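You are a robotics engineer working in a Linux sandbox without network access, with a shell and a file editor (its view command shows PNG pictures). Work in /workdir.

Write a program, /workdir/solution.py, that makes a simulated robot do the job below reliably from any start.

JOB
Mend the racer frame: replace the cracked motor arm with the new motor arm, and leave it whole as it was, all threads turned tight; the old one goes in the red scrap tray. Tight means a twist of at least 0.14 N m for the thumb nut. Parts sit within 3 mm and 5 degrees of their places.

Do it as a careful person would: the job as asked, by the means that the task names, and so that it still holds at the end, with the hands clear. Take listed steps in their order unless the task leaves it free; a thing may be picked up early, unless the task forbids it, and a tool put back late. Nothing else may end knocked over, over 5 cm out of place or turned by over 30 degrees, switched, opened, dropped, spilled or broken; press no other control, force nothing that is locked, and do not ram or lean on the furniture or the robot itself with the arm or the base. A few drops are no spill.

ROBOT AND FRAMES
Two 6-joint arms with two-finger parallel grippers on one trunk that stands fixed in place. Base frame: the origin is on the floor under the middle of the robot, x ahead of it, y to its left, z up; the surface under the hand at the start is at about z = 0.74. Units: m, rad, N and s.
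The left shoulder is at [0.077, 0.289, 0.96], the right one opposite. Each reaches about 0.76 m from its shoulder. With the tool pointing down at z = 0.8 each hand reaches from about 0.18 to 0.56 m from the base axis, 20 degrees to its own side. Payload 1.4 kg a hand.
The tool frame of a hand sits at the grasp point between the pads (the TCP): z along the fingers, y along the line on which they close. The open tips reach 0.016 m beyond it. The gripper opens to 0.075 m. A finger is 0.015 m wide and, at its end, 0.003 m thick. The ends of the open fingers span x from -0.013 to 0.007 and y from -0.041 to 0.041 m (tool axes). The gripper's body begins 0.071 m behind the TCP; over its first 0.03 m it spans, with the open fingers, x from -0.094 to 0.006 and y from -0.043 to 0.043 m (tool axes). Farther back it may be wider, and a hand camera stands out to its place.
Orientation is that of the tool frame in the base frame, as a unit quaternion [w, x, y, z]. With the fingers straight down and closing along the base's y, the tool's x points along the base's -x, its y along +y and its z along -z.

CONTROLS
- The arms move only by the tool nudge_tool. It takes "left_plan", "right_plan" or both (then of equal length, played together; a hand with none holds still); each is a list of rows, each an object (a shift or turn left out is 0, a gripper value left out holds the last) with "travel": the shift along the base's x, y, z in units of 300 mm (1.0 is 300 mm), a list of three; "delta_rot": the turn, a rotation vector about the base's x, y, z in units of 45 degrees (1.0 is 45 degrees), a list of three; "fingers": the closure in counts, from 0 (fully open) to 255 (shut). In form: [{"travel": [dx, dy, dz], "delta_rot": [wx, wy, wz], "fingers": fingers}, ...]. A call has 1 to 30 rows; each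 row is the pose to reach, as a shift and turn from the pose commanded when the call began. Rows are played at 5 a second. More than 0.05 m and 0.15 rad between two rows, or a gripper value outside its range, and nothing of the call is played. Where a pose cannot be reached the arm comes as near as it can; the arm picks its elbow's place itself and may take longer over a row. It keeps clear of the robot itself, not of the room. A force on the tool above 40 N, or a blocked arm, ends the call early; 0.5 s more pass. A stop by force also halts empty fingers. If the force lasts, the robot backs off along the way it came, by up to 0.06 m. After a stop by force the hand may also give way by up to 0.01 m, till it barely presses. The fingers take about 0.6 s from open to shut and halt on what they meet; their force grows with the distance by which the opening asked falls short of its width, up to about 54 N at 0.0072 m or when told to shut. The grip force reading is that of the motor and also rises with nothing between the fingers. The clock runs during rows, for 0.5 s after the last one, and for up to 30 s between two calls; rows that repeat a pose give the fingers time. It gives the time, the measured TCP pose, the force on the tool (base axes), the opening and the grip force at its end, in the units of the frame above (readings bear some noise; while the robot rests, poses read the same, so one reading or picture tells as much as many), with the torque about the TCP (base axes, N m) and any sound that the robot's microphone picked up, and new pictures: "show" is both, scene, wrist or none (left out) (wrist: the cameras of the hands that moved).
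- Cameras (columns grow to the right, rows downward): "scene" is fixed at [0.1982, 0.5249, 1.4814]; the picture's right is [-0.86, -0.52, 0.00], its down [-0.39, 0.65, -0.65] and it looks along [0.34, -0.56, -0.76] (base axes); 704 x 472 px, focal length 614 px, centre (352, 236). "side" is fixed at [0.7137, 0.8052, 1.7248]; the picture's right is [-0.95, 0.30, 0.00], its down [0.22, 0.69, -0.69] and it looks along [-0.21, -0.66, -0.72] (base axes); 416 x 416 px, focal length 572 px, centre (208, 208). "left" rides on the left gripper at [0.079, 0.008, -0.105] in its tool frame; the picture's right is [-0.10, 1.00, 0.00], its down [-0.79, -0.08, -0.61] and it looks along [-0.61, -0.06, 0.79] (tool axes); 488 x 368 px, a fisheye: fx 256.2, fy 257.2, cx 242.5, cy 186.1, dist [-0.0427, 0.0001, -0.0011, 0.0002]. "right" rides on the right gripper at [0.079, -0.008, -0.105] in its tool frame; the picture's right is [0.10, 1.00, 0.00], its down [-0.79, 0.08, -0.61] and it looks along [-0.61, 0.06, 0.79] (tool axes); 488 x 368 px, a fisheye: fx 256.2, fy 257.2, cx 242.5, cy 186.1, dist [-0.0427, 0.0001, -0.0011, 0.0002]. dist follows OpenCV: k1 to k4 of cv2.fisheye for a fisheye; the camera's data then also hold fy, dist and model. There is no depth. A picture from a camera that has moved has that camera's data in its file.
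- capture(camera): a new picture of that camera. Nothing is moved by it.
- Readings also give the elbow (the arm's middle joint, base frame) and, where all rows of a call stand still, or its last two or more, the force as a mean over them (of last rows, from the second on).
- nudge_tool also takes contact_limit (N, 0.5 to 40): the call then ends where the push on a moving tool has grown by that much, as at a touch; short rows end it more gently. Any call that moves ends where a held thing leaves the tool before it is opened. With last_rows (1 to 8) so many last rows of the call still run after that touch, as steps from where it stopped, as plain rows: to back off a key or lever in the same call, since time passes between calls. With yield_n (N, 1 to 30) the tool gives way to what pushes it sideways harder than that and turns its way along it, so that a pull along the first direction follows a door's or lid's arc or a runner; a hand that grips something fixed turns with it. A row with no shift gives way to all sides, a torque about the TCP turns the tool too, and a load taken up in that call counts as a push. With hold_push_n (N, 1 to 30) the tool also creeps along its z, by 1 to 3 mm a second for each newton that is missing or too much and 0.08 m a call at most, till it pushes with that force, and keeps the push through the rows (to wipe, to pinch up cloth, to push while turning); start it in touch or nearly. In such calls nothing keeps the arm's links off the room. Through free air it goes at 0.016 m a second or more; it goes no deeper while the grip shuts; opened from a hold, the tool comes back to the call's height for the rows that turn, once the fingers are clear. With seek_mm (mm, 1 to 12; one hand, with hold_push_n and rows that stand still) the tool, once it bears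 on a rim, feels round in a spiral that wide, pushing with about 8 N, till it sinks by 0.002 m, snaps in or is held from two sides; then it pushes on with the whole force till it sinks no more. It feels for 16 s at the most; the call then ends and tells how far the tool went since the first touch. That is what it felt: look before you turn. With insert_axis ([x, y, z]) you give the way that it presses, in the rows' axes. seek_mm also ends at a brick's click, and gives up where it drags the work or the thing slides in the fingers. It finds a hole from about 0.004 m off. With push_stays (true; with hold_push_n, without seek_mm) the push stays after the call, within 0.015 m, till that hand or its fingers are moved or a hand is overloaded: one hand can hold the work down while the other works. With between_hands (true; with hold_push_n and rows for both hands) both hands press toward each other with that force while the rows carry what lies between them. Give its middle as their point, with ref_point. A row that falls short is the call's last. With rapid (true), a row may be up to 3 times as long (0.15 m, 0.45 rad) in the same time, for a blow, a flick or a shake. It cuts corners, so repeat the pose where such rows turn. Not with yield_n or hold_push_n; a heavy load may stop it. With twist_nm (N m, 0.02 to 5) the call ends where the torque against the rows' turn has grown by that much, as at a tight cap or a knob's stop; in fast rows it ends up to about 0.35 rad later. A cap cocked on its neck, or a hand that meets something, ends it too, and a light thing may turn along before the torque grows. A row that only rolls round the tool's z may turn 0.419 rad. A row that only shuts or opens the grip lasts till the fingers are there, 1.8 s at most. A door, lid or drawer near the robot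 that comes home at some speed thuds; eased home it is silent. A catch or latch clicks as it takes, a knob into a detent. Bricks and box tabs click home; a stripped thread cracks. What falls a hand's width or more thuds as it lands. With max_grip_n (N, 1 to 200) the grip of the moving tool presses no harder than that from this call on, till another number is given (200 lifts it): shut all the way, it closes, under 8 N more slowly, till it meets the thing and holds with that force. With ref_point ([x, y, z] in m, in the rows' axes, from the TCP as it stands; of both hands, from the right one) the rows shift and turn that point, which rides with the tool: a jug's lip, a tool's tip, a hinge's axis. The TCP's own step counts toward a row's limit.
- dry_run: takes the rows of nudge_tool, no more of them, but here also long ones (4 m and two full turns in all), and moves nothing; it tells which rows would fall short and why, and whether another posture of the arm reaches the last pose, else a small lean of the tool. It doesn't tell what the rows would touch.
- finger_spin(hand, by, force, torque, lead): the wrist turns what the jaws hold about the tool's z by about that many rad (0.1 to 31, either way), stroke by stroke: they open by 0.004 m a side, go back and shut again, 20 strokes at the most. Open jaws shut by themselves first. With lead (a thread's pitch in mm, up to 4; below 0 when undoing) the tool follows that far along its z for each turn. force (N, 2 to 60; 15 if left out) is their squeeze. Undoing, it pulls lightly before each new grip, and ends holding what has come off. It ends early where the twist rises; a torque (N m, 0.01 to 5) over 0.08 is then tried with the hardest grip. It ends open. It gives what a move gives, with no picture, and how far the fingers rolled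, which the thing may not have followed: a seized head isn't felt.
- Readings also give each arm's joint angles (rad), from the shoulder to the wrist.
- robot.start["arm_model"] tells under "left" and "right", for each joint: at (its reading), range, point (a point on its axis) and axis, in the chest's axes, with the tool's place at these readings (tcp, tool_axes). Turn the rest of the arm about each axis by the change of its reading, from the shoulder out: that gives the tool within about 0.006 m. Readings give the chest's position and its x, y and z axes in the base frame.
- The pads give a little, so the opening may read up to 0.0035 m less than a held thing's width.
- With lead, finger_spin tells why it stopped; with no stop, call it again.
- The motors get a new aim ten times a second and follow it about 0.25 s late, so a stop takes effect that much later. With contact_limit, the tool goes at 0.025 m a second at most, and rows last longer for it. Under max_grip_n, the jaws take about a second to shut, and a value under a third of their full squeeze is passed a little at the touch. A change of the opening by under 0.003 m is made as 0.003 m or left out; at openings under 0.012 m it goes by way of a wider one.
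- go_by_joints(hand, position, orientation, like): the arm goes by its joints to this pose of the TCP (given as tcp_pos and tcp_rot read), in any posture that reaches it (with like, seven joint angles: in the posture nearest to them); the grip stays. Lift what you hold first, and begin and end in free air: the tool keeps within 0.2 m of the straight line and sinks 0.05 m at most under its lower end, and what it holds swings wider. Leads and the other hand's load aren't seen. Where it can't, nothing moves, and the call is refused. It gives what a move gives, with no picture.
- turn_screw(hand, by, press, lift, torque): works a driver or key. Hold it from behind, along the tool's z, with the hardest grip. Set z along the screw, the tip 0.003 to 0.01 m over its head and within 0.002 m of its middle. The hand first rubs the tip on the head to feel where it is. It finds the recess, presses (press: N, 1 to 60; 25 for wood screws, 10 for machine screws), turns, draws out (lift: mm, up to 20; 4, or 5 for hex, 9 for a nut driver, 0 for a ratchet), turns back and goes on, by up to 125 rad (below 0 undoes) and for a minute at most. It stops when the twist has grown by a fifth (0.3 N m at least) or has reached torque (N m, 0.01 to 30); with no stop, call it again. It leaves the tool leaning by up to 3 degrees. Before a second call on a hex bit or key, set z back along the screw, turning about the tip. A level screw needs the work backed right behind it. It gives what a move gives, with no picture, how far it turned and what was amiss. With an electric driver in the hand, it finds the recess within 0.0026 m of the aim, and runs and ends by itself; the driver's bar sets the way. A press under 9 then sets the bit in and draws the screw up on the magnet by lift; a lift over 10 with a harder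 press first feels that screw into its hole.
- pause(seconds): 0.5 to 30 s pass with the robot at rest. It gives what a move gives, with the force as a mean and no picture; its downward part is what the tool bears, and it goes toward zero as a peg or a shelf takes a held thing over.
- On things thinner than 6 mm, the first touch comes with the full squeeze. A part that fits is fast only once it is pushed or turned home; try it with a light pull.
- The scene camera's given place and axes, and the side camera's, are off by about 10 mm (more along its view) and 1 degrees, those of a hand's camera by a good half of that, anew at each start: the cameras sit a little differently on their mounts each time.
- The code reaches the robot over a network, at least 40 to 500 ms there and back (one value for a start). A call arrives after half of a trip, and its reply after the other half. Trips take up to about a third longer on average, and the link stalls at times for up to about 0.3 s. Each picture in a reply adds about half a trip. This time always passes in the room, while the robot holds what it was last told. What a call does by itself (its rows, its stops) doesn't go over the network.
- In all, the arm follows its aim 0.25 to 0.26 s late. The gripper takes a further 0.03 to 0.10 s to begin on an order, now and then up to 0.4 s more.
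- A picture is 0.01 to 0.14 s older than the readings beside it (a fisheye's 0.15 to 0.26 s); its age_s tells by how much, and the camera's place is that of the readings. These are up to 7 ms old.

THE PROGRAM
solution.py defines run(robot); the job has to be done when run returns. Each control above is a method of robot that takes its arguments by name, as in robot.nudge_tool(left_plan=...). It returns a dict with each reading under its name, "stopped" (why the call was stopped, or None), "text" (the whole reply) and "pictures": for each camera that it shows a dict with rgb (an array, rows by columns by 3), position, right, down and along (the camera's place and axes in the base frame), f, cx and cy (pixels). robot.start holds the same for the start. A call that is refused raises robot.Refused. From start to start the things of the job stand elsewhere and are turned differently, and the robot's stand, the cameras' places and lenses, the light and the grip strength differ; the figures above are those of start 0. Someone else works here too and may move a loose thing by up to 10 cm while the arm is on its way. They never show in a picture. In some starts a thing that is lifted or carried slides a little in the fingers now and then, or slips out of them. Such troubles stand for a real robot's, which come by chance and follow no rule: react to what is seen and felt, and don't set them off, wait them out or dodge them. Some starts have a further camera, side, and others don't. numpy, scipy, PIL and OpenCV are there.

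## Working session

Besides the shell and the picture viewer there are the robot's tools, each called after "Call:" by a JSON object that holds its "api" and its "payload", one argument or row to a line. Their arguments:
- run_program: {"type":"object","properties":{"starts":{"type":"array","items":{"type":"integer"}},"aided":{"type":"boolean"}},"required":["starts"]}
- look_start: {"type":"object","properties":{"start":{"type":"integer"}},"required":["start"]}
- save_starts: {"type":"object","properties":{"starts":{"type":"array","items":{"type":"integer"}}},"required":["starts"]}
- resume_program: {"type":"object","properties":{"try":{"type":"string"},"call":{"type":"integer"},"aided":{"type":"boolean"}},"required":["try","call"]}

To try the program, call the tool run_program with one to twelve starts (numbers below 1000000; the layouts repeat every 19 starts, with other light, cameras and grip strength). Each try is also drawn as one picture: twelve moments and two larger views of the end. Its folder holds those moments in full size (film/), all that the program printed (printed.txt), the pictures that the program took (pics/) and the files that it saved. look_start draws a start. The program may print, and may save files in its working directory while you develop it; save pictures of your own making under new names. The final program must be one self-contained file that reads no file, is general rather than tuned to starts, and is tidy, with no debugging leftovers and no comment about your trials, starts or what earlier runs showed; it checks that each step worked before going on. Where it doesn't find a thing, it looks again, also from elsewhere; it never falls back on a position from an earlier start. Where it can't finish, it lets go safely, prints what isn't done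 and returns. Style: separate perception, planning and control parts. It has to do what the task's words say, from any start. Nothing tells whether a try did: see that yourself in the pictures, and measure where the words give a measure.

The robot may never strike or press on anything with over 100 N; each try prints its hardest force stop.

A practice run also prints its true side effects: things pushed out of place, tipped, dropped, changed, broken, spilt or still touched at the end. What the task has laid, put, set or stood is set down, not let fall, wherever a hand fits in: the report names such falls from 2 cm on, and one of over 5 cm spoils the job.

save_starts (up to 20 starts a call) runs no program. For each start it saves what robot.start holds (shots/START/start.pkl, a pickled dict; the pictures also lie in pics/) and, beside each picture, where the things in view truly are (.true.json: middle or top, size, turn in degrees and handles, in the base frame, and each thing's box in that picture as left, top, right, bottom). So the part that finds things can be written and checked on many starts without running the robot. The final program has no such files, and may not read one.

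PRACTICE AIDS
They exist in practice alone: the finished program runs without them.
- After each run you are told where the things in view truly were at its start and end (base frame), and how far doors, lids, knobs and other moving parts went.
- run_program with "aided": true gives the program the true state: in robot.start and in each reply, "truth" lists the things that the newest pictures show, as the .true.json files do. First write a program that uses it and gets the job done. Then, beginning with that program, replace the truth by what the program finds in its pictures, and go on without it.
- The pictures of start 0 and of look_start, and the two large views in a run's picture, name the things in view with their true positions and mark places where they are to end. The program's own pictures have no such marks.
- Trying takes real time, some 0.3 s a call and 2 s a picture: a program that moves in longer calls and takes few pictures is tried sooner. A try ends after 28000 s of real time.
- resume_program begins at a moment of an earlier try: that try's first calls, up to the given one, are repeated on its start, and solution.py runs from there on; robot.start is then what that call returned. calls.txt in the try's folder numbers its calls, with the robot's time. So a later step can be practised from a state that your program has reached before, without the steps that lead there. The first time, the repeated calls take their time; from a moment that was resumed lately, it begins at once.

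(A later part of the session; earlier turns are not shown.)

Call:
{"api": "run_program", "payload": {
  "starts": [57,58,59,62,64,65,66,67,70,72,73,74],
  "aided": true
}}

```text
start 57: the program ran to its end; ended at 1328 s after 425 calls; force stops 0; side effects: none; picture: runs/019_start57/film.png
truly, at the start (base frame, m): motor arm middle [0.579, 0.001, 0.78], turned -45.0 degrees; motor arm middle [0.579, 0.099, 0.78], turned 45.0 degrees; motor arm middle [0.481, 0.099, 0.78], turned 135.0 degrees; motor arm middle [0.464, 0.253, 0.757], turned -74.0 degrees; clamp plate middle [0.53, 0.05, 0.779], turned -90.0 degrees; thumb nut middle [0.478, 0.05, 0.781], turned -90.0 degrees; thumb nut middle [0.582, 0.05, 0.781], turned -90.0 degrees; cracked motor arm middle [0.481, 0.001, 0.78], turned -135.0 degrees; red scrap tray top [0.52, -0.2, 0.744], turned -90.0 degrees; receiver box middle [0.315, 0.07, 0.755], turned -96.0 degrees; scrap tray middle [0.52, -0.2, 0.754], turned -90.0 degrees; racer body middle [0.53, 0.05, 0.763], turned -90.0 degrees
truly, at the end (base frame, m): motor arm middle [0.578, 0.0, 0.78], turned -47.0 degrees; motor arm middle [0.581, 0.098, 0.78], turned 44.0 degrees; motor arm middle [0.481, 0.099, 0.78], turned 136.0 degrees; motor arm middle [0.48, 0.001, 0.78], turned -135.0 degrees; clamp plate middle [0.53, 0.049, 0.779], turned -91.0 degrees; thumb nut middle [0.478, 0.051, 0.781], turned -140.0 degrees; thumb nut middle [0.582, 0.049, 0.781], turned -119.0 degrees; cracked motor arm middle [0.52, -0.203, 0.761], turned 90.0 degrees; red scrap tray top [0.521, -0.2, 0.744], turned -90.0 degrees; receiver box middle [0.315, 0.07, 0.755], turned -96.0 degrees; scrap tray middle [0.521, -0.2, 0.754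], turned -90.0 degrees; racer body middle [0.53, 0.05, 0.763], turned -91.0 degrees
done 425

start 58: the program ran to its end; ended at 1281 s after 363 calls; force stops 0; side effects: none; picture: runs/019_start58/film.png
truly, at the start (base frame, m): motor arm middle [0.529, 0.101, 0.78], turned -45.0 degrees; motor arm middle [0.529, 0.199, 0.78], turned 45.0 degrees; motor arm middle [0.431, 0.199, 0.78], turned 135.0 degrees; motor arm middle [0.431, 0.402, 0.757], turned -18.0 degrees; clamp plate middle [0.48, 0.15, 0.779], turned -90.0 degrees; thumb nut middle [0.428, 0.15, 0.781], turned -90.0 degrees; thumb nut middle [0.532, 0.15, 0.781], turned -90.0 degrees; cracked motor arm middle [0.431, 0.101, 0.78], turned -135.0 degrees; red scrap tray top [0.47, -0.1, 0.744], turned -90.0 degrees; receiver box middle [0.265, 0.17, 0.755], turned -96.0 degrees; racer body middle [0.48, 0.15, 0.763], turned -90.0 degrees; scrap tray middle [0.47, -0.1, 0.754], turned -90.0 degrees
truly, at the end (base frame, m): motor arm middle [0.528, 0.1, 0.78], turned -47.0 degrees; motor arm middle [0.53, 0.199, 0.78], turned 45.0 degrees; motor arm middle [0.431, 0.2, 0.78], turned 134.0 degrees; motor arm middle [0.429, 0.102, 0.78], turned -137.0 degrees; clamp plate middle [0.48, 0.15, 0.779], turned -91.0 degrees; thumb nut middle [0.428, 0.151, 0.781], turned -142.0 degrees; thumb nut middle [0.532, 0.149, 0.781], turned -126.0 degrees; cracked motor arm middle [0.476, -0.101, 0.761], turned -89.0 degrees; red scrap tray top [0.479, -0.098, 0.744], turned -90.0 degrees; receiver box middle [0.265, 0.17, 0.755], turned -96.0 degrees; racer body middle [0.48, 0.15, 0.763], turned -91.0 degrees; scrap tray middle [0.479, -0.098, 0.754], turned -90.0 degrees
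[220] step 7: the thumb nut slipped out of the fingers
done 363

start 59: the program ran to its end; ended at 1242 s after 348 calls; force stops 0; side effects: none; picture: runs/019_start59/film.png
truly, at the start (base frame, m): motor arm middle [0.579, 0.101, 0.78], turned -45.0 degrees; motor arm middle [0.579, 0.199, 0.78], turned 45.0 degrees; motor arm middle [0.481, 0.199, 0.78], turned 135.0 degrees; motor arm middle [0.444, 0.423, 0.757], turned -127.0 degrees; clamp plate middle [0.53, 0.15, 0.779], turned -90.0 degrees; thumb nut middle [0.478, 0.15, 0.781], turned -90.0 degrees; thumb nut middle [0.582, 0.15, 0.781], turned -90.0 degrees; cracked motor arm middle [0.481, 0.101, 0.78], turned -135.0 degrees; red scrap tray top [0.52, -0.1, 0.744], turned -90.0 degrees; receiver box middle [0.315, 0.17, 0.755], turned -96.0 degrees; scrap tray middle [0.52, -0.1, 0.754], turned -90.0 degrees; racer body middle [0.53, 0.15, 0.763], turned -90.0 degrees
truly, at the end (base frame, m): motor arm middle [0.577, 0.099, 0.78], turned -48.0 degrees; motor arm middle [0.58, 0.199, 0.78], turned 46.0 degrees; motor arm middle [0.481, 0.199, 0.78], turned 135.0 degrees; motor arm middle [0.48, 0.102, 0.78], turned -137.0 degrees; clamp plate middle [0.53, 0.15, 0.779], turned -91.0 degrees; thumb nut middle [0.478, 0.151, 0.781], turned -145.0 degrees; thumb nut middle [0.582, 0.149, 0.781], turned 161.0 degrees; cracked motor arm middle [0.52, -0.102, 0.761], turned -91.0 degrees; red scrap tray top [0.52, -0.1, 0.744], turned -90.0 degrees; receiver box middle [0.315, 0.17, 0.755], turned -96.0 degrees; racer body middle [0.53, 0.15, 0.763], turned -91.0 degrees; scrap tray middle [0.52, -0.1, 0.754], turned -90.0 degrees
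[213] step 7: the thumb nut was not where it was expected
done 348

start 62: the program ran to its end; ended at 1234 s after 372 calls; force stops 0; side effects: none; picture: runs/019_start62/film.png
truly, at the start (base frame, m): motor arm middle [0.579, 0.101, 0.78], turned -45.0 degrees; motor arm middle [0.579, 0.199, 0.78], turned 45.0 degrees; motor arm middle [0.481, 0.199, 0.78], turned 135.0 degrees; motor arm middle [0.444, 0.439, 0.757], turned -8.0 degrees; clamp plate middle [0.53, 0.15, 0.779], turned -90.0 degrees; thumb nut middle [0.478, 0.15, 0.781], turned -90.0 degrees; thumb nut middle [0.582, 0.15, 0.781], turned -90.0 degrees; cracked motor arm middle [0.481, 0.101, 0.78], turned -135.0 degrees; red scrap tray top [0.52, -0.1, 0.744], turned -90.0 degrees; receiver box middle [0.315, 0.17, 0.755], turned -96.0 degrees; racer body middle [0.53, 0.15, 0.763], turned -90.0 degrees; scrap tray middle [0.52, -0.1, 0.754], turned -90.0 degrees
truly, at the end (base frame, m): motor arm middle [0.577, 0.099, 0.78], turned -48.0 degrees; motor arm middle [0.581, 0.198, 0.78], turned 42.0 degrees; motor arm middle [0.482, 0.2, 0.78], turned 134.0 degrees; motor arm middle [0.48, 0.102, 0.78], turned -136.0 degrees; clamp plate middle [0.529, 0.15, 0.779], turned -91.0 degrees; thumb nut middle [0.478, 0.151, 0.781], turned -124.0 degrees; thumb nut middle [0.582, 0.149, 0.781], turned 158.0 degrees; cracked motor arm middle [0.528, -0.102, 0.761], turned -91.0 degrees; red scrap tray top [0.531, -0.098, 0.744], turned -90.0 degrees; receiver box middle [0.315, 0.17, 0.755], turned -96.0 degrees; racer body middle [0.53, 0.15, 0.763], turned -91.0 degrees; scrap tray middle [0.531, -0.098, 0.754], turned -90.0 degrees
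done 372

start 64: the program ran to its end; ended at 543 s after 134 calls; force stops 0; side effects: ar body was pushed out of place; ar nut2 is still touched; picture: runs/019_start64/film.png
truly, at the start (base frame, m): motor arm middle [0.579, 0.001, 0.78], turned -45.0 degrees; motor arm middle [0.579, 0.099, 0.78], turned 45.0 degrees; motor arm middle [0.481, 0.099, 0.78], turned 135.0 degrees; motor arm middle [0.538, 0.241, 0.757], turned 44.0 degrees; clamp plate middle [0.53, 0.05, 0.779], turned -90.0 degrees; thumb nut middle [0.478, 0.05, 0.781], turned -90.0 degrees; thumb nut middle [0.582, 0.05, 0.781], turned -90.0 degrees; cracked motor arm middle [0.481, 0.001, 0.78], turned -135.0 degrees; red scrap tray top [0.52, -0.2, 0.744], turned -90.0 degrees; receiver box middle [0.315, 0.07, 0.755], turned -96.0 degrees; scrap tray middle [0.52, -0.2, 0.754], turned -90.0 degrees; racer body middle [0.53, 0.05, 0.763], turned -90.0 degrees
truly, at the end (base frame, m): motor arm middle [0.442, 0.154, 0.763], turned 15.0 degrees; motor arm middle [0.457, 0.304, 0.751], turned -119.0 degrees; motor arm middle [0.533, 0.217, 0.751], turned -123.0 degrees; motor arm middle [0.551, 0.238, 0.757], turned 57.0 degrees; clamp plate middle [0.441, 0.191, 0.759], turned 114.0 degrees; thumb nut middle [0.38, 0.003, 0.748], turned -134.0 degrees; thumb nut middle [0.4, 0.17, 0.769], turned -163.0 degrees; cracked motor arm middle [0.383, 0.045, 0.747], turned -62.0 degrees; red scrap tray top [0.52, -0.2, 0.744], turned -90.0 degrees; racer body middle [0.343, 0.168, 0.777], turned -88.0 degrees; receiver box middle [0.315, 0.07, 0.755], turned -96.0 degrees; scrap tray middle [0.52, -0.2, 0.754], turned -90.0 degrees; leaflet middle [0.846, 0.155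, 0.873], turned -86.0 degrees
[114] step 2: the thumb nut does not come down
[119] step 2: the thumb nut does not come down
[124] step 2: the thumb nut does not come down
[129] step 2: the thumb nut does not come down
[134] step 2: the thumb nut does not come down
NOT DONE taking a thumb nut off

start 65: the program ran to its end; ended at 736 s after 234 calls; force stops 0; side effects: ar body was pushed out of place; picture: runs/019_start65/film.png
truly, at the start (base frame, m): motor arm middle [0.579, 0.001, 0.78], turned -45.0 degrees; motor arm middle [0.579, 0.099, 0.78], turned 45.0 degrees; motor arm middle [0.481, 0.099, 0.78], turned 135.0 degrees; motor arm middle [0.437, 0.292, 0.757], turned -145.0 degrees; clamp plate middle [0.53, 0.05, 0.779], turned -90.0 degrees; thumb nut middle [0.478, 0.05, 0.781], turned -90.0 degrees; thumb nut middle [0.582, 0.05, 0.781], turned -90.0 degrees; cracked motor arm middle [0.481, 0.001, 0.78], turned -135.0 degrees; red scrap tray top [0.52, -0.2, 0.744], turned -90.0 degrees; receiver box middle [0.315, 0.07, 0.755], turned -96.0 degrees; scrap tray middle [0.52, -0.2, 0.754], turned -90.0 degrees; racer body middle [0.53, 0.05, 0.763], turned -90.0 degrees
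truly, at the end (base frame, m): motor arm middle [0.418, 0.085, 0.751], turned -84.0 degrees; motor arm middle [0.502, 0.132, 0.763], turned -96.0 degrees; motor arm middle [0.494, 0.207, 0.751], turned -162.0 degrees; motor arm middle [0.439, 0.293, 0.757], turned -145.0 degrees; clamp plate middle [0.423, 0.104, 0.769], turned 53.0 degrees; thumb nut middle [0.384, 0.048, 0.75], turned -122.0 degrees; thumb nut middle [0.382, 0.14, 0.783], turned -170.0 degrees; cracked motor arm middle [0.454, 0.054, 0.763], turned -84.0 degrees; red scrap tray top [0.52, -0.2, 0.744], turned -90.0 degrees; racer body middle [0.328, 0.139, 0.764], turned -95.0 degrees; receiver box middle [0.294, 0.066, 0.755], turned -98.0 degrees; scrap tray middle [0.52, -0.2, 0.754], turned -90.0 degrees; leaflet middle [0.835, 0.101, 0.873], turned -89.0 degrees
[122] step 2: the thumb nut does not come down
[127] step 2: the thumb nut does not come down
[132] step 2: the thumb nut does not come down
[137] step 2: the thumb nut does not come down
[177] step 3: the clamp plate is nowhere to be seen
[226] step 4: the cracked motor arm was not where it was expected
[228] step 4: the cracked motor arm cannot be reached
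[230] step 4: the cracked motor arm cannot be reached
[232] step 4: the cracked motor arm cannot be reached
[234] step 4: the cracked motor arm cannot be reached
NOT DONE putting the cracked arm in the scrap tray

start 66: the program ran to its end; ended at 1350 s after 351 calls; force stops 0; side effects: none; picture: runs/019_start66/film.png
truly, at the start (base frame, m): motor arm middle [0.529, 0.151, 0.78], turned -45.0 degrees; motor arm middle [0.529, 0.249, 0.78], turned 45.0 degrees; motor arm middle [0.431, 0.249, 0.78], turned 135.0 degrees; motor arm middle [0.417, 0.37, 0.757], turned -22.0 degrees; clamp plate middle [0.48, 0.2, 0.779], turned -90.0 degrees; thumb nut middle [0.428, 0.2, 0.781], turned -90.0 degrees; thumb nut middle [0.532, 0.2, 0.781], turned -90.0 degrees; cracked motor arm middle [0.431, 0.151, 0.78], turned -135.0 degrees; red scrap tray top [0.47, -0.05, 0.744], turned -90.0 degrees; receiver box middle [0.265, 0.22, 0.755], turned -96.0 degrees; racer body middle [0.48, 0.2, 0.763], turned -90.0 degrees; scrap tray middle [0.47, -0.05, 0.754], turned -90.0 degrees
truly, at the end (base frame, m): motor arm middle [0.528, 0.149, 0.78], turned -47.0 degrees; motor arm middle [0.53, 0.249, 0.78], turned 45.0 degrees; motor arm middle [0.432, 0.251, 0.78], turned 133.0 degrees; motor arm middle [0.429, 0.152, 0.78], turned -138.0 degrees; clamp plate middle [0.479, 0.2, 0.779], turned -91.0 degrees; thumb nut middle [0.428, 0.201, 0.781], turned -127.0 degrees; thumb nut middle [0.532, 0.199, 0.781], turned -157.0 degrees; cracked motor arm middle [0.476, -0.05, 0.761], turned -90.0 degrees; red scrap tray top [0.474, -0.046, 0.744], turned -90.0 degrees; receiver box middle [0.265, 0.22, 0.755], turned -96.0 degrees; racer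 body middle [0.48, 0.2, 0.763], turned -91.0 degrees; scrap tray middle [0.474, -0.046, 0.754], turned -90.0 degrees
[132] step 4: the scrap tray was not where it was expected
done 351

start 67: the program ran to its end; ended at 897 s after 286 calls; force stops 0; side effects: none; picture: runs/019_start67/film.png
truly, at the start (base frame, m): motor arm middle [0.529, 0.001, 0.78], turned -45.0 degrees; motor arm middle [0.529, 0.099, 0.78], turned 45.0 degrees; motor arm middle [0.431, 0.099, 0.78], turned 135.0 degrees; motor arm middle [0.246, 0.276, 0.757], turned 63.0 degrees; clamp plate middle [0.48, 0.05, 0.779], turned -90.0 degrees; thumb nut middle [0.428, 0.05, 0.781], turned -90.0 degrees; thumb nut middle [0.532, 0.05, 0.781], turned -90.0 degrees; cracked motor arm middle [0.431, 0.001, 0.78], turned -135.0 degrees; red scrap tray top [0.47, -0.2, 0.744], turned -90.0 degrees; receiver box middle [0.265, 0.07, 0.755], turned -96.0 degrees; scrap tray middle [0.47, -0.2, 0.754], turned -90.0 degrees; racer body middle [0.48, 0.05, 0.763], turned -90.0 degrees
truly, at the end (base frame, m): motor arm middle [0.53, 0.002, 0.78], turned -44.0 degrees; motor arm middle [0.529, 0.099, 0.78], turned 44.0 degrees; motor arm middle [0.431, 0.099, 0.78], turned 135.0 degrees; motor arm middle [0.246, 0.276, 0.757], turned 63.0 degrees; clamp plate middle [0.361, 0.199, 0.75], turned -90.0 degrees; thumb nut middle [0.484, 0.188, 0.748], turned -134.0 degrees; thumb nut middle [0.323, 0.0, 0.748], turned -12.0 degrees; cracked motor arm middle [0.472, -0.204, 0.761], turned 91.0 degrees; red scrap tray top [0.479, -0.2, 0.744], turned -90.0 degrees; receiver box middle [0.265, 0.07, 0.755], turned -96.0 degrees; scrap tray middle [0.479, -0.2, 0.754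], turned -90.0 degrees; racer body middle [0.48, 0.05, 0.763], turned -90.0 degrees
[180] step 5: the fingers did not get around the motor arm
[203] step 5: the fingers did not get around the motor arm
[232] step 5: the fingers did not get around the motor arm
[261] step 5: the fingers did not get around the motor arm
[286] step 5: the fingers did not get around the motor arm
NOT DONE fitting the new arm

start 70: the program ran to its end; ended at 1356 s after 463 calls; force stops 0; side effects: none; picture: runs/019_start70/film.png
truly, at the start (base frame, m): motor arm middle [0.579, 0.051, 0.78], turned -45.0 degrees; motor arm middle [0.579, 0.149, 0.78], turned 45.0 degrees; motor arm middle [0.481, 0.149, 0.78], turned 135.0 degrees; motor arm middle [0.511, 0.445, 0.757], turned -68.0 degrees; clamp plate middle [0.53, 0.1, 0.779], turned -90.0 degrees; thumb nut middle [0.478, 0.1, 0.781], turned -90.0 degrees; thumb nut middle [0.582, 0.1, 0.781], turned -90.0 degrees; cracked motor arm middle [0.481, 0.051, 0.78], turned -135.0 degrees; red scrap tray top [0.52, -0.15, 0.744], turned -90.0 degrees; receiver box middle [0.315, 0.12, 0.755], turned -96.0 degrees; racer body middle [0.53, 0.1, 0.763], turned -90.0 degrees; scrap tray middle [0.52, -0.15, 0.754], turned -90.0 degrees
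truly, at the end (base frame, m): motor arm middle [0.578, 0.05, 0.78], turned -47.0 degrees; motor arm middle [0.579, 0.149, 0.78], turned 45.0 degrees; motor arm middle [0.482, 0.15, 0.78], turned 134.0 degrees; motor arm middle [0.479, 0.052, 0.78], turned -137.0 degrees; clamp plate middle [0.53, 0.1, 0.779], turned -91.0 degrees; thumb nut middle [0.478, 0.101, 0.781], turned -126.0 degrees; thumb nut middle [0.582, 0.099, 0.781], turned -108.0 degrees; cracked motor arm middle [0.525, -0.15, 0.761], turned -90.0 degrees; red scrap tray top [0.529, -0.149, 0.744], turned -91.0 degrees; receiver box middle [0.315, 0.12, 0.755], turned -96.0 degrees; scrap tray middle [0.529, -0.149, 0.754], turned -91.0 degrees; racer body middle [0.53, 0.1, 0.763], turned -91.0 degrees
done 463

start 72: the program ran to its end; ended at 1433 s after 428 calls; force stops 0; side effects: none; picture: runs/019_start72/film.png
truly, at the start (base frame, m): motor arm middle [0.529, 0.101, 0.78], turned -45.0 degrees; motor arm middle [0.529, 0.199, 0.78], turned 45.0 degrees; motor arm middle [0.431, 0.199, 0.78], turned 135.0 degrees; motor arm middle [0.512, 0.337, 0.757], turned -53.0 degrees; clamp plate middle [0.48, 0.15, 0.779], turned -90.0 degrees; thumb nut middle [0.428, 0.15, 0.781], turned -90.0 degrees; thumb nut middle [0.532, 0.15, 0.781], turned -90.0 degrees; cracked motor arm middle [0.431, 0.101, 0.78], turned -135.0 degrees; red scrap tray top [0.47, -0.1, 0.744], turned -90.0 degrees; receiver box middle [0.265, 0.17, 0.755], turned -96.0 degrees; scrap tray middle [0.47, -0.1, 0.754], turned -90.0 degrees; racer body middle [0.48, 0.15, 0.763], turned -90.0 degrees
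truly, at the end (base frame, m): motor arm middle [0.529, 0.1, 0.78], turned -45.0 degrees; motor arm middle [0.529, 0.199, 0.78], turned 45.0 degrees; motor arm middle [0.432, 0.2, 0.78], turned 133.0 degrees; motor arm middle [0.429, 0.102, 0.78], turned -137.0 degrees; clamp plate middle [0.479, 0.15, 0.779], turned -91.0 degrees; thumb nut middle [0.428, 0.151, 0.781], turned -167.0 degrees; thumb nut middle [0.532, 0.149, 0.781], turned -152.0 degrees; cracked motor arm middle [0.472, -0.102, 0.761], turned -91.0 degrees; red scrap tray top [0.474, -0.098, 0.744], turned -90.0 degrees; receiver box middle [0.265, 0.17, 0.755], turned -96.0 degrees; racer body middle [0.48, 0.15, 0.763], turned -91.0 degrees; scrap tray middle [0.474, -0.098, 0.754], turned -90.0 degrees
[154] step 5: the motor arm slipped out of the fingers
[230] step 5: the motor arm did not go home
[296] step 7: the thumb nut was not where it was expected
done 428

start 73: the program ran to its end; ended at 1274 s after 354 calls; force stops 0; side effects: none; picture: runs/019_start73/film.png
truly, at the start (base frame, m): motor arm middle [0.529, 0.001, 0.78], turned -45.0 degrees; motor arm middle [0.529, 0.099, 0.78], turned 45.0 degrees; motor arm middle [0.431, 0.099, 0.78], turned 135.0 degrees; motor arm middle [0.537, 0.252, 0.757], turned -112.0 degrees; clamp plate middle [0.48, 0.05, 0.779], turned -90.0 degrees; thumb nut middle [0.428, 0.05, 0.781], turned -90.0 degrees; thumb nut middle [0.532, 0.05, 0.781], turned -90.0 degrees; cracked motor arm middle [0.431, 0.001, 0.78], turned -135.0 degrees; red scrap tray top [0.47, -0.2, 0.744], turned -90.0 degrees; receiver box middle [0.265, 0.07, 0.755], turned -96.0 degrees; racer body middle [0.48, 0.05, 0.763], turned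 -90.0 degrees; scrap tray middle [0.47, -0.2, 0.754], turned -90.0 degrees
truly, at the end (base frame, m): motor arm middle [0.527, -0.001, 0.78], turned -48.0 degrees; motor arm middle [0.531, 0.098, 0.78], turned 43.0 degrees; motor arm middle [0.431, 0.099, 0.78], turned 135.0 degrees; motor arm middle [0.43, 0.001, 0.78], turned -136.0 degrees; clamp plate middle [0.479, 0.049, 0.779], turned -91.0 degrees; thumb nut middle [0.428, 0.051, 0.781], turned -135.0 degrees; thumb nut middle [0.532, 0.049, 0.781], turned -69.0 degrees; cracked motor arm middle [0.469, -0.2, 0.761], turned 89.0 degrees; red scrap tray top [0.476, -0.2, 0.744], turned -90.0 degrees; scrap tray middle [0.476, -0.2, 0.754], turned -90.0 degrees; receiver box middle [0.265, 0.07, 0.755], turned -96.0 degrees; racer body middle [0.48, 0.05, 0.763], turned -91.0 degrees
done 354

start 74: the program ran to its end; ended at 863 s after 282 calls; force stops 0; side effects: ar body was pushed out of place; picture: runs/019_start74/film.png
truly, at the start (base frame, m): motor arm middle [0.579, 0.051, 0.78], turned -45.0 degrees; motor arm middle [0.579, 0.149, 0.78], turned 45.0 degrees; motor arm middle [0.481, 0.149, 0.78], turned 135.0 degrees; motor arm middle [0.454, 0.282, 0.757], turned 148.0 degrees; clamp plate middle [0.53, 0.1, 0.779], turned -90.0 degrees; thumb nut middle [0.478, 0.1, 0.781], turned -90.0 degrees; thumb nut middle [0.582, 0.1, 0.781], turned -90.0 degrees; cracked motor arm middle [0.481, 0.051, 0.78], turned -135.0 degrees; red scrap tray top [0.52, -0.15, 0.744], turned -90.0 degrees; receiver box middle [0.315, 0.12, 0.755], turned -96.0 degrees; scrap tray middle [0.52, -0.15, 0.754], turned -90.0 degrees; racer body middle [0.53, 0.1, 0.763], turned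 -90.0 degrees
truly, at the end (base frame, m): motor arm middle [0.313, -0.006, 0.757], turned 7.0 degrees; motor arm middle [0.433, 0.086, 0.773], turned 16.0 degrees; motor arm middle [0.352, 0.158, 0.764], turned 9.0 degrees; motor arm middle [0.454, 0.282, 0.757], turned 148.0 degrees; clamp plate middle [0.409, 0.072, 0.774], turned 142.0 degrees; thumb nut middle [0.369, -0.041, 0.75], turned -153.0 degrees; cracked motor arm middle [0.374, 0.0, 0.751], turned -6.0 degrees; red scrap tray top [0.52, -0.15, 0.744], turned -90.0 degrees; racer body middle [0.367, 0.086, 0.767], turned -171.0 degrees; receiver box middle [0.314, 0.12, 0.755], turned -97.0 degrees; scrap tray middle [0.52, -0.15, 0.754], turned -90.0 degrees; leaflet middle [0.781, 0.113, 0.873], turned -85.0 degrees
[106] step 2: the thumb nut does not come down
[111] step 2: the thumb nut does not come down
[135] step 3: the clamp plate was not where it was expected
[170] step 4: the cracked motor arm is nowhere to be seen
[198] step 4: the cracked motor arm is nowhere to be seen
[226] step 4: the cracked motor arm is nowhere to be seen
[254] step 4: the cracked motor arm is nowhere to be seen
[282] step 4: the cracked motor arm is nowhere to be seen
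NOT DONE putting the cracked arm in the scrap tray
```

```bash
cd /workdir; ls; ls dev; wc -l dev/{geo,cam,kin,solids,shapes,belief,fit,find,arm,bench,plan,hand,skills,job}.py; ls runs | tail -15
```

```text
__pycache__
dev
pics
runs
shots
solution.py
start0
v
all.py
arm.py
belief.py
bench.py
cam.py
dbg.py
dv.py
e1.py
e2.py
e3.py
ed.py
find.py
fit.py
geo.py
hand.py
job.py
kin.py
lg.sh
load.py
looks.pkl
mk.sh
mont.py
old
old2
old3
old4
old5
old6
opt.py
plan.py
shapes.py
skills.py
solids.py
sv.py
t22.py
t30.py
t31.py
t32.py
t33.py
t34.py
t35.py
t36.py
t37.py
t38.py
t39.py
t40.py
t41.py
t42.py
t43.py
t44.py
t45.py
t46.py
t47.py
t48.py
t49.py
t50.py
t51.py
t52.py
t53.py
t54.py
t55.py
t56.py
t57.py
zp.py
zv.py
zw.py
  110 dev/geo.py
   47 dev/cam.py
   74 dev/kin.py
  180 dev/solids.py
   99 dev/shapes.py
  128 dev/belief.py
  100 dev/fit.py
   68 dev/find.py
   63 dev/arm.py
  183 dev/bench.py
  156 dev/plan.py
  133 dev/hand.py
  232 dev/skills.py
  268 dev/job.py
 1841 total
016_start56
017_start48
018_start46
019_start57
019_start58
019_start59
019_start62
019_start64
019_start65
019_start66
019_start67
019_start70
019_start72
019_start73
019_start74
```

```bash
cd /workdir/dev; cat job.py
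```

```text
RUNNING_GRIP, TIGHTENING_GRIP, HARDEST_GRIP = 22, 45, 200
TIGHT_TWIST, LEAST_TWIST = 0.3, 0.21
ATTEMPTS = 7
SAFE_TURNS = THREAD_TURNS - 0.35
TURNING_OPENING = (NUT.width + 12) * MM


def spaced(start, end, step=0.135):
    return np.linspace(start, end, max(1, math.ceil(abs(end - start) / step)) + 1)


class NutDriver:
    """Works one thumb nut with the left hand's fingers, stroke by stroke about its stud."""

    def __init__(self, handler, nut, seat):
        self.handler, self.bench, self.nut, self.seat = handler, handler.bench, nut, seat
        self.hand, self.turns, self.sweep = handler.hands["left"], 0.0, None

    def prepare(self):
        self.handler.engage(self.hand.side)
        if not self.hand.hold:
            self.sweep = self.handler.planner.sweep(self.hand.arm, self.bench.body.world @ self.seat)

    @property
    def turns_per_stroke(self):
        return (self.sweep.high - self.sweep.low) / (2 * math.pi)

    @property
    def height(self):
        """How far the nut is seen to stand above its seat."""
        return self.nut.state[2, 3] - self.seat[2, 3]

    @property
    def heading(self):
        return yaw_of(self.hand.arm.world @ inverse(grip_pose(self.sweep.lean)))

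    @property
    def on_stud(self):
        return self.bench.seated(self.nut, self.seat, THREAD_TURNS * THREAD_PITCH + 3 * MM)

    def tool(self, heading, rise=0.0):
        return flat_pose(*carry(self.nut.world, np.array(NUT.spot) * MM + (0, 0, rise)), heading) @ grip_pose(self.sweep.lean)

    def arc(self, start, end, opening, rise=0.0):
        return self.hand.rows_along([self.tool(heading, rise) for heading in spaced(start, end)[1:]], opening)

    def stroke(self, start, end, force, show="none"):
        """Shut the fingers and turn the nut from one heading to another."""
        self.hand.play([(self.hand.aim_joints, 0.0)] * 5 + self.arc(start, end, 0.0, -0.5 * MM), show, max_grip_n=force)
        if abs(self.hand.arm.opening - NUT.width * MM) > 3 * MM:
            raise Setback("the fingers did not shut on the thumb nut")
        turns = (end - start) / (2 * math.pi)
        self.turns += turns
        height = np.clip(self.height + turns * THREAD_PITCH, 0, THREAD_TURNS * THREAD_PITCH)
        self.nut.state = raised(self.nut.state, height - self.height)
        self.nut.loosen(spread((0.05, 0.05, 0.3), 0))
        self.bench.body.loosen(flat_spread(0.5, 0.5))

    def swing_back(self, end):
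        """Open the fingers and turn them back for the next stroke."""
        self.hand.play([(self.hand.aim_joints, TURNING_OPENING)] * 2 + self.arc(self.heading, end, TURNING_OPENING))
        self.handler.check(self.hand, self.nut)
        self.handler.align(self.hand, self.nut, partial(self.tool, end),
                           lambda: offsets(self.hand.arm.world, self.tool(end), [(0, 0, 0.016)]), 2 * MM, 2.2 * MM, 4)

    def hold(self, heading):
        """Take the gripped nut for free of its thread."""
        self.handler.take_hold(self.hand, Hold(self.hand.arm, self.nut, heading - yaw_of(self.nut.world), self.sweep.lean))

    def leave_on_stud(self, height):
        self.hand.hold = None
        self.nut.put(raised(self.seat, height), spread(0.2, 0), self.bench.body)

    def unscrew(self):
        """Turn the nut off its stud; the hand holds it afterwards."""
        self.prepare()
        low = self.sweep.low
        self.handler.close_in(self.hand, self.nut, partial(self.tool, low))
        for _ in range(math.ceil(2 * THREAD_TURNS / self.turns_per_stroke)):
            if abs(self.height / THREAD_PITCH - self.turns) > 1.3:
                self.turns = self.height / THREAD_PITCH
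            safe = SAFE_TURNS - self.turns
            share = safe / math.ceil(safe / self.turns_per_stroke) if safe > 0.02 else self.turns_per_stroke
            high = low + share * 2 * math.pi
            self.stroke(low, high, HARDEST_GRIP if self.turns < 1 else GRIP_FORCE, "none" if safe > 0.02 else "wrist")
            if safe <= 0.02:
                height = self.height
                self.hold(high)
                self.bench.observe(self.hand.side)
                if self.handler.draw_out(self.hand, 4 * MM):
                    return
                self.leave_on_stud(height)
            self.swing_back(low)
        raise Setback("the thumb nut does not come off")

    def catch_thread(self, reach):
        """Rub the held nut over its stud and turn it. It has taken the thread if it stays in line against a sideways push."""
        hand, body = self.hand, self.bench.body
        seats = [self.seat @ flat_pose(0, 0, THREAD_TURNS * THREAD_PITCH, heading - hand.hold.heading - yaw_of(body.world))
                 for heading in spaced(self.sweep.high - 5 * DEG, self.sweep.low)]
        self.handler.offer(hand, seats[0])

        def tool(seat, along, aside, up):
            return hand.bringing(body.world @ seat @ flat_pose(0, 0, up, hand.hold.heading)
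                                 @ flat_pose(along, aside, 0, -hand.hold.heading))

        rub = [tool(seats[0], share * reach, 0, -3 * MM) for share in (0, 0.5, 1, 1, 0.5, 0, -0.5, -1, -1, -0.5)]
        push = [tool(seats[-1], 0, 4 * MM, 0)] * 2
        hand.play(hand.rows_along(rub + [tool(seat, 0, 0, -3 * MM) for seat in seats] + push))
        body.loosen(flat_spread(0.5, 0.5))
        self.handler.check(hand, body)
        _, aside, up = (inverse(body.world @ seats[-1] @ flat_pose(0, 0, 0, hand.hold.heading)) @ self.nut.world)[:3, 3]
        return abs(aside) < 1.2 * MM and up < 2 * MM

    def start_on_thread(self):
        """Fetch the nut, and leave it on the top of its thread with the fingers ready for a stroke."""
        hand = self.handler.fetch(self.nut, leans=[self.sweep.lean], sides=[self.hand.side])
        for reach in np.array([3, 4, 5, 6]) * MM:
            across, up = offsets(self.nut.world, self.bench.body.world @ self.seat, self.nut.holes())
            touching = across < 5 * MM and up < THREAD_TURNS * THREAD_PITCH + 3 * MM
            if (touching and not self.handler.draw_out(hand, 4 * MM)) or self.catch_thread(reach):
                self.turns = THREAD_TURNS - self.turns_per_stroke
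                self.leave_on_stud(self.turns * THREAD_PITCH)
                hand.open(TURNING_OPENING)
                return self.swing_back(self.sweep.high)
        raise Setback("the thumb nut does not take to its thread")

    def run_down(self):
        for _ in range(math.ceil(1.5 * THREAD_TURNS / self.turns_per_stroke)):
            if self.height < 0.3 * MM or (self.turns < self.turns_per_stroke and self.height < 1 * MM):
                return
            if self.height > (self.turns + 1.5) * THREAD_PITCH:
                break
            self.stroke(self.sweep.high, self.sweep.low, RUNNING_GRIP)
            self.swing_back(self.sweep.high)
        raise Setback("the thumb nut does not run down its thread")

    def tighten(self):
        """Turn in short steps until the wrist feels the nut tight, or the fingers slip at a twist that is enough."""
        hand, headings = self.hand, spaced(self.sweep.high, self.sweep.low, 12 * DEG)
        hard_steps = 0
        for _ in range(math.ceil(2.5 / self.turns_per_stroke)):
            hand.shut(TIGHTENING_GRIP)
            for start, end in zip(headings, headings[1:]):
                rows = self.arc(start, end, 0.0)
                hand.play(rows + rows[-1:], "none")
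                twist = hand.reply[hand.side + "_torque"][2]
                hard_steps += twist > LEAST_TWIST
                if twist > TIGHT_TWIST or hard_steps > 4:
                    self.turns = 0.0
                    hand.open(opening_for(self.nut))
                    return
            self.swing_back(self.sweep.high)
        raise Setback("the thumb nut does not get tight")

    def screw_on(self):
        self.prepare()
        if self.on_stud:
            self.handler.close_in(self.hand, self.nut, partial(self.tool, self.sweep.high))
        else:
            self.start_on_thread()
        self.run_down()
        self.tighten()
        self.hand.glide(raised(self.hand.arm.world, 0.025), 0.006)
        self.handler.check(self.hand, self.nut)


class Repair:
    """The job's steps. Each may be begun again after a setback, and takes up where things stand."""

    def __init__(self, robot):
        self.handler = Handler(robot)
        self.bench, self.cracked, self.seat = self.handler.bench, None, None
        self.drivers = [NutDriver(self.handler, nut, seat) for nut, seat in zip(self.bench.nuts, NUT_SEATS)]

    def steps(self):
        return [("finding the racer and its cracked arm", self.survey),
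                *(("taking a thumb nut off", partial(self.remove_nut, driver)) for driver in self.drivers),
                ("taking the clamp plate off", partial(self.handler.put_aside, self.bench.plate)),
                ("putting the cracked arm in the scrap tray", self.scrap_cracked),
                ("fitting the new arm", lambda: self.fit(self.bench.spare, self.seat)),
                ("putting the clamp plate back", lambda: self.fit(self.bench.plate, PLATE_SEAT)),
                *(("screwing a thumb nut on", driver.screw_on) for driver in self.drivers)]

    def survey(self):
        """Find the racer and its cracked arm, from further viewpoints if need be, and roughly the new arm and the tray."""
        bench, names = self.bench, [*self.bench.fixed_cameras, "left"]
        for lookout in LOOKOUTS:
            if any(bench.find_racer(name) for name in names):
                for name in names:
                    bench.register(name)
                self.cracked = bench.find_cracked()
            if self.cracked:
                break
            self.handler.look_at(lookout, LOOKOUT_HEIGHT)
            self.handler.refresh()
        else:
            raise Setback("the racer and its cracked arm are nowhere to be seen")
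        self.seat = ARM_SEATS[bench.fitted.index(self.cracked)]
        for part in (bench.spare, bench.tray):
            score, frame = max((bench.search(name, part) for name in bench.fixed_cameras), key=lambda found: found[0])
            part.put(frame, flat_spread(5, 5))
            part.placed = score > 0.35

    def remove_nut(self, driver):
        if driver.on_stud:
            driver.unscrew()
        self.handler.put_aside(driver.nut)

    def scrap_cracked(self):
        handler, tray = self.handler, self.bench.tray
        for part in (tray, self.cracked):
            if not part.placed:
                handler.seek(part)
        if not self.cracked.parent and self.bench.in_tray(self.cracked):
            return
        places = [flat_pose(0, 0, TRAY_FLOOR, yaw * DEG) @ flat_pose(-70 * MM, 0, 0) for yaw in (0, 180, 15, -15, 195, 165)]
        hand = handler.fetch(self.cracked, [tray.world @ place for place in places], sides=("right", "left"))
        rates = [min(0.1, handler.planner.rate(hand.hold, [tray.world @ place])) for place in places]
        if max(rates) < 0:
            handler.park(hand)
            raise Setback("the scrap tray is out of this hand's reach")
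        handler.set_down(hand, lambda: tray.world @ places[np.argmax(rates)], tray)
        if not self.bench.in_tray(self.cracked):
            raise Setback("the cracked motor arm does not lie in the scrap tray")

    def fit(self, part, seat):
        body = self.bench.body
        if self.bench.seated(part, seat, 1.5 * MM):
            return
        hand = self.handler.fetch(part, [body.world @ seat])
        for _ in range(5):
            across, up = self.handler.offer(hand, seat)
            if across < 2 * MM and up < HOME:
                return self.handler.let_go(hand, seat, body)
        self.handler.park(hand)
        raise Setback(f"the {part.kind.name} did not go home")

    def withdraw(self):
        """Set down whatever a hand still holds, and move both hands clear."""
        if self.handler.holder():
            self.handler.park(self.handler.holder())
        for hand in self.handler.hands.values():
            self.handler.rest(hand)


def attempt(robot, name, step):
    """Begin a step again and again until it has worked. Gives whether it has."""
    for _ in range(ATTEMPTS):
        try:
            step()
            return True
        except (Setback, robot.Refused) as trouble:
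            print(f"Setback while {name}: {trouble}.")
    return False


def run(robot):
    repair = Repair(robot)
    steps = repair.steps()
    while steps and attempt(robot, *steps[0]):
        steps.pop(0)
    left = [name for name, _ in steps]
    if not attempt(robot, "clearing the hands", repair.withdraw):
        left.append("clearing the hands")
    print("Not done: " + "; ".join(left) + "." if left else "The racer is mended.")
```

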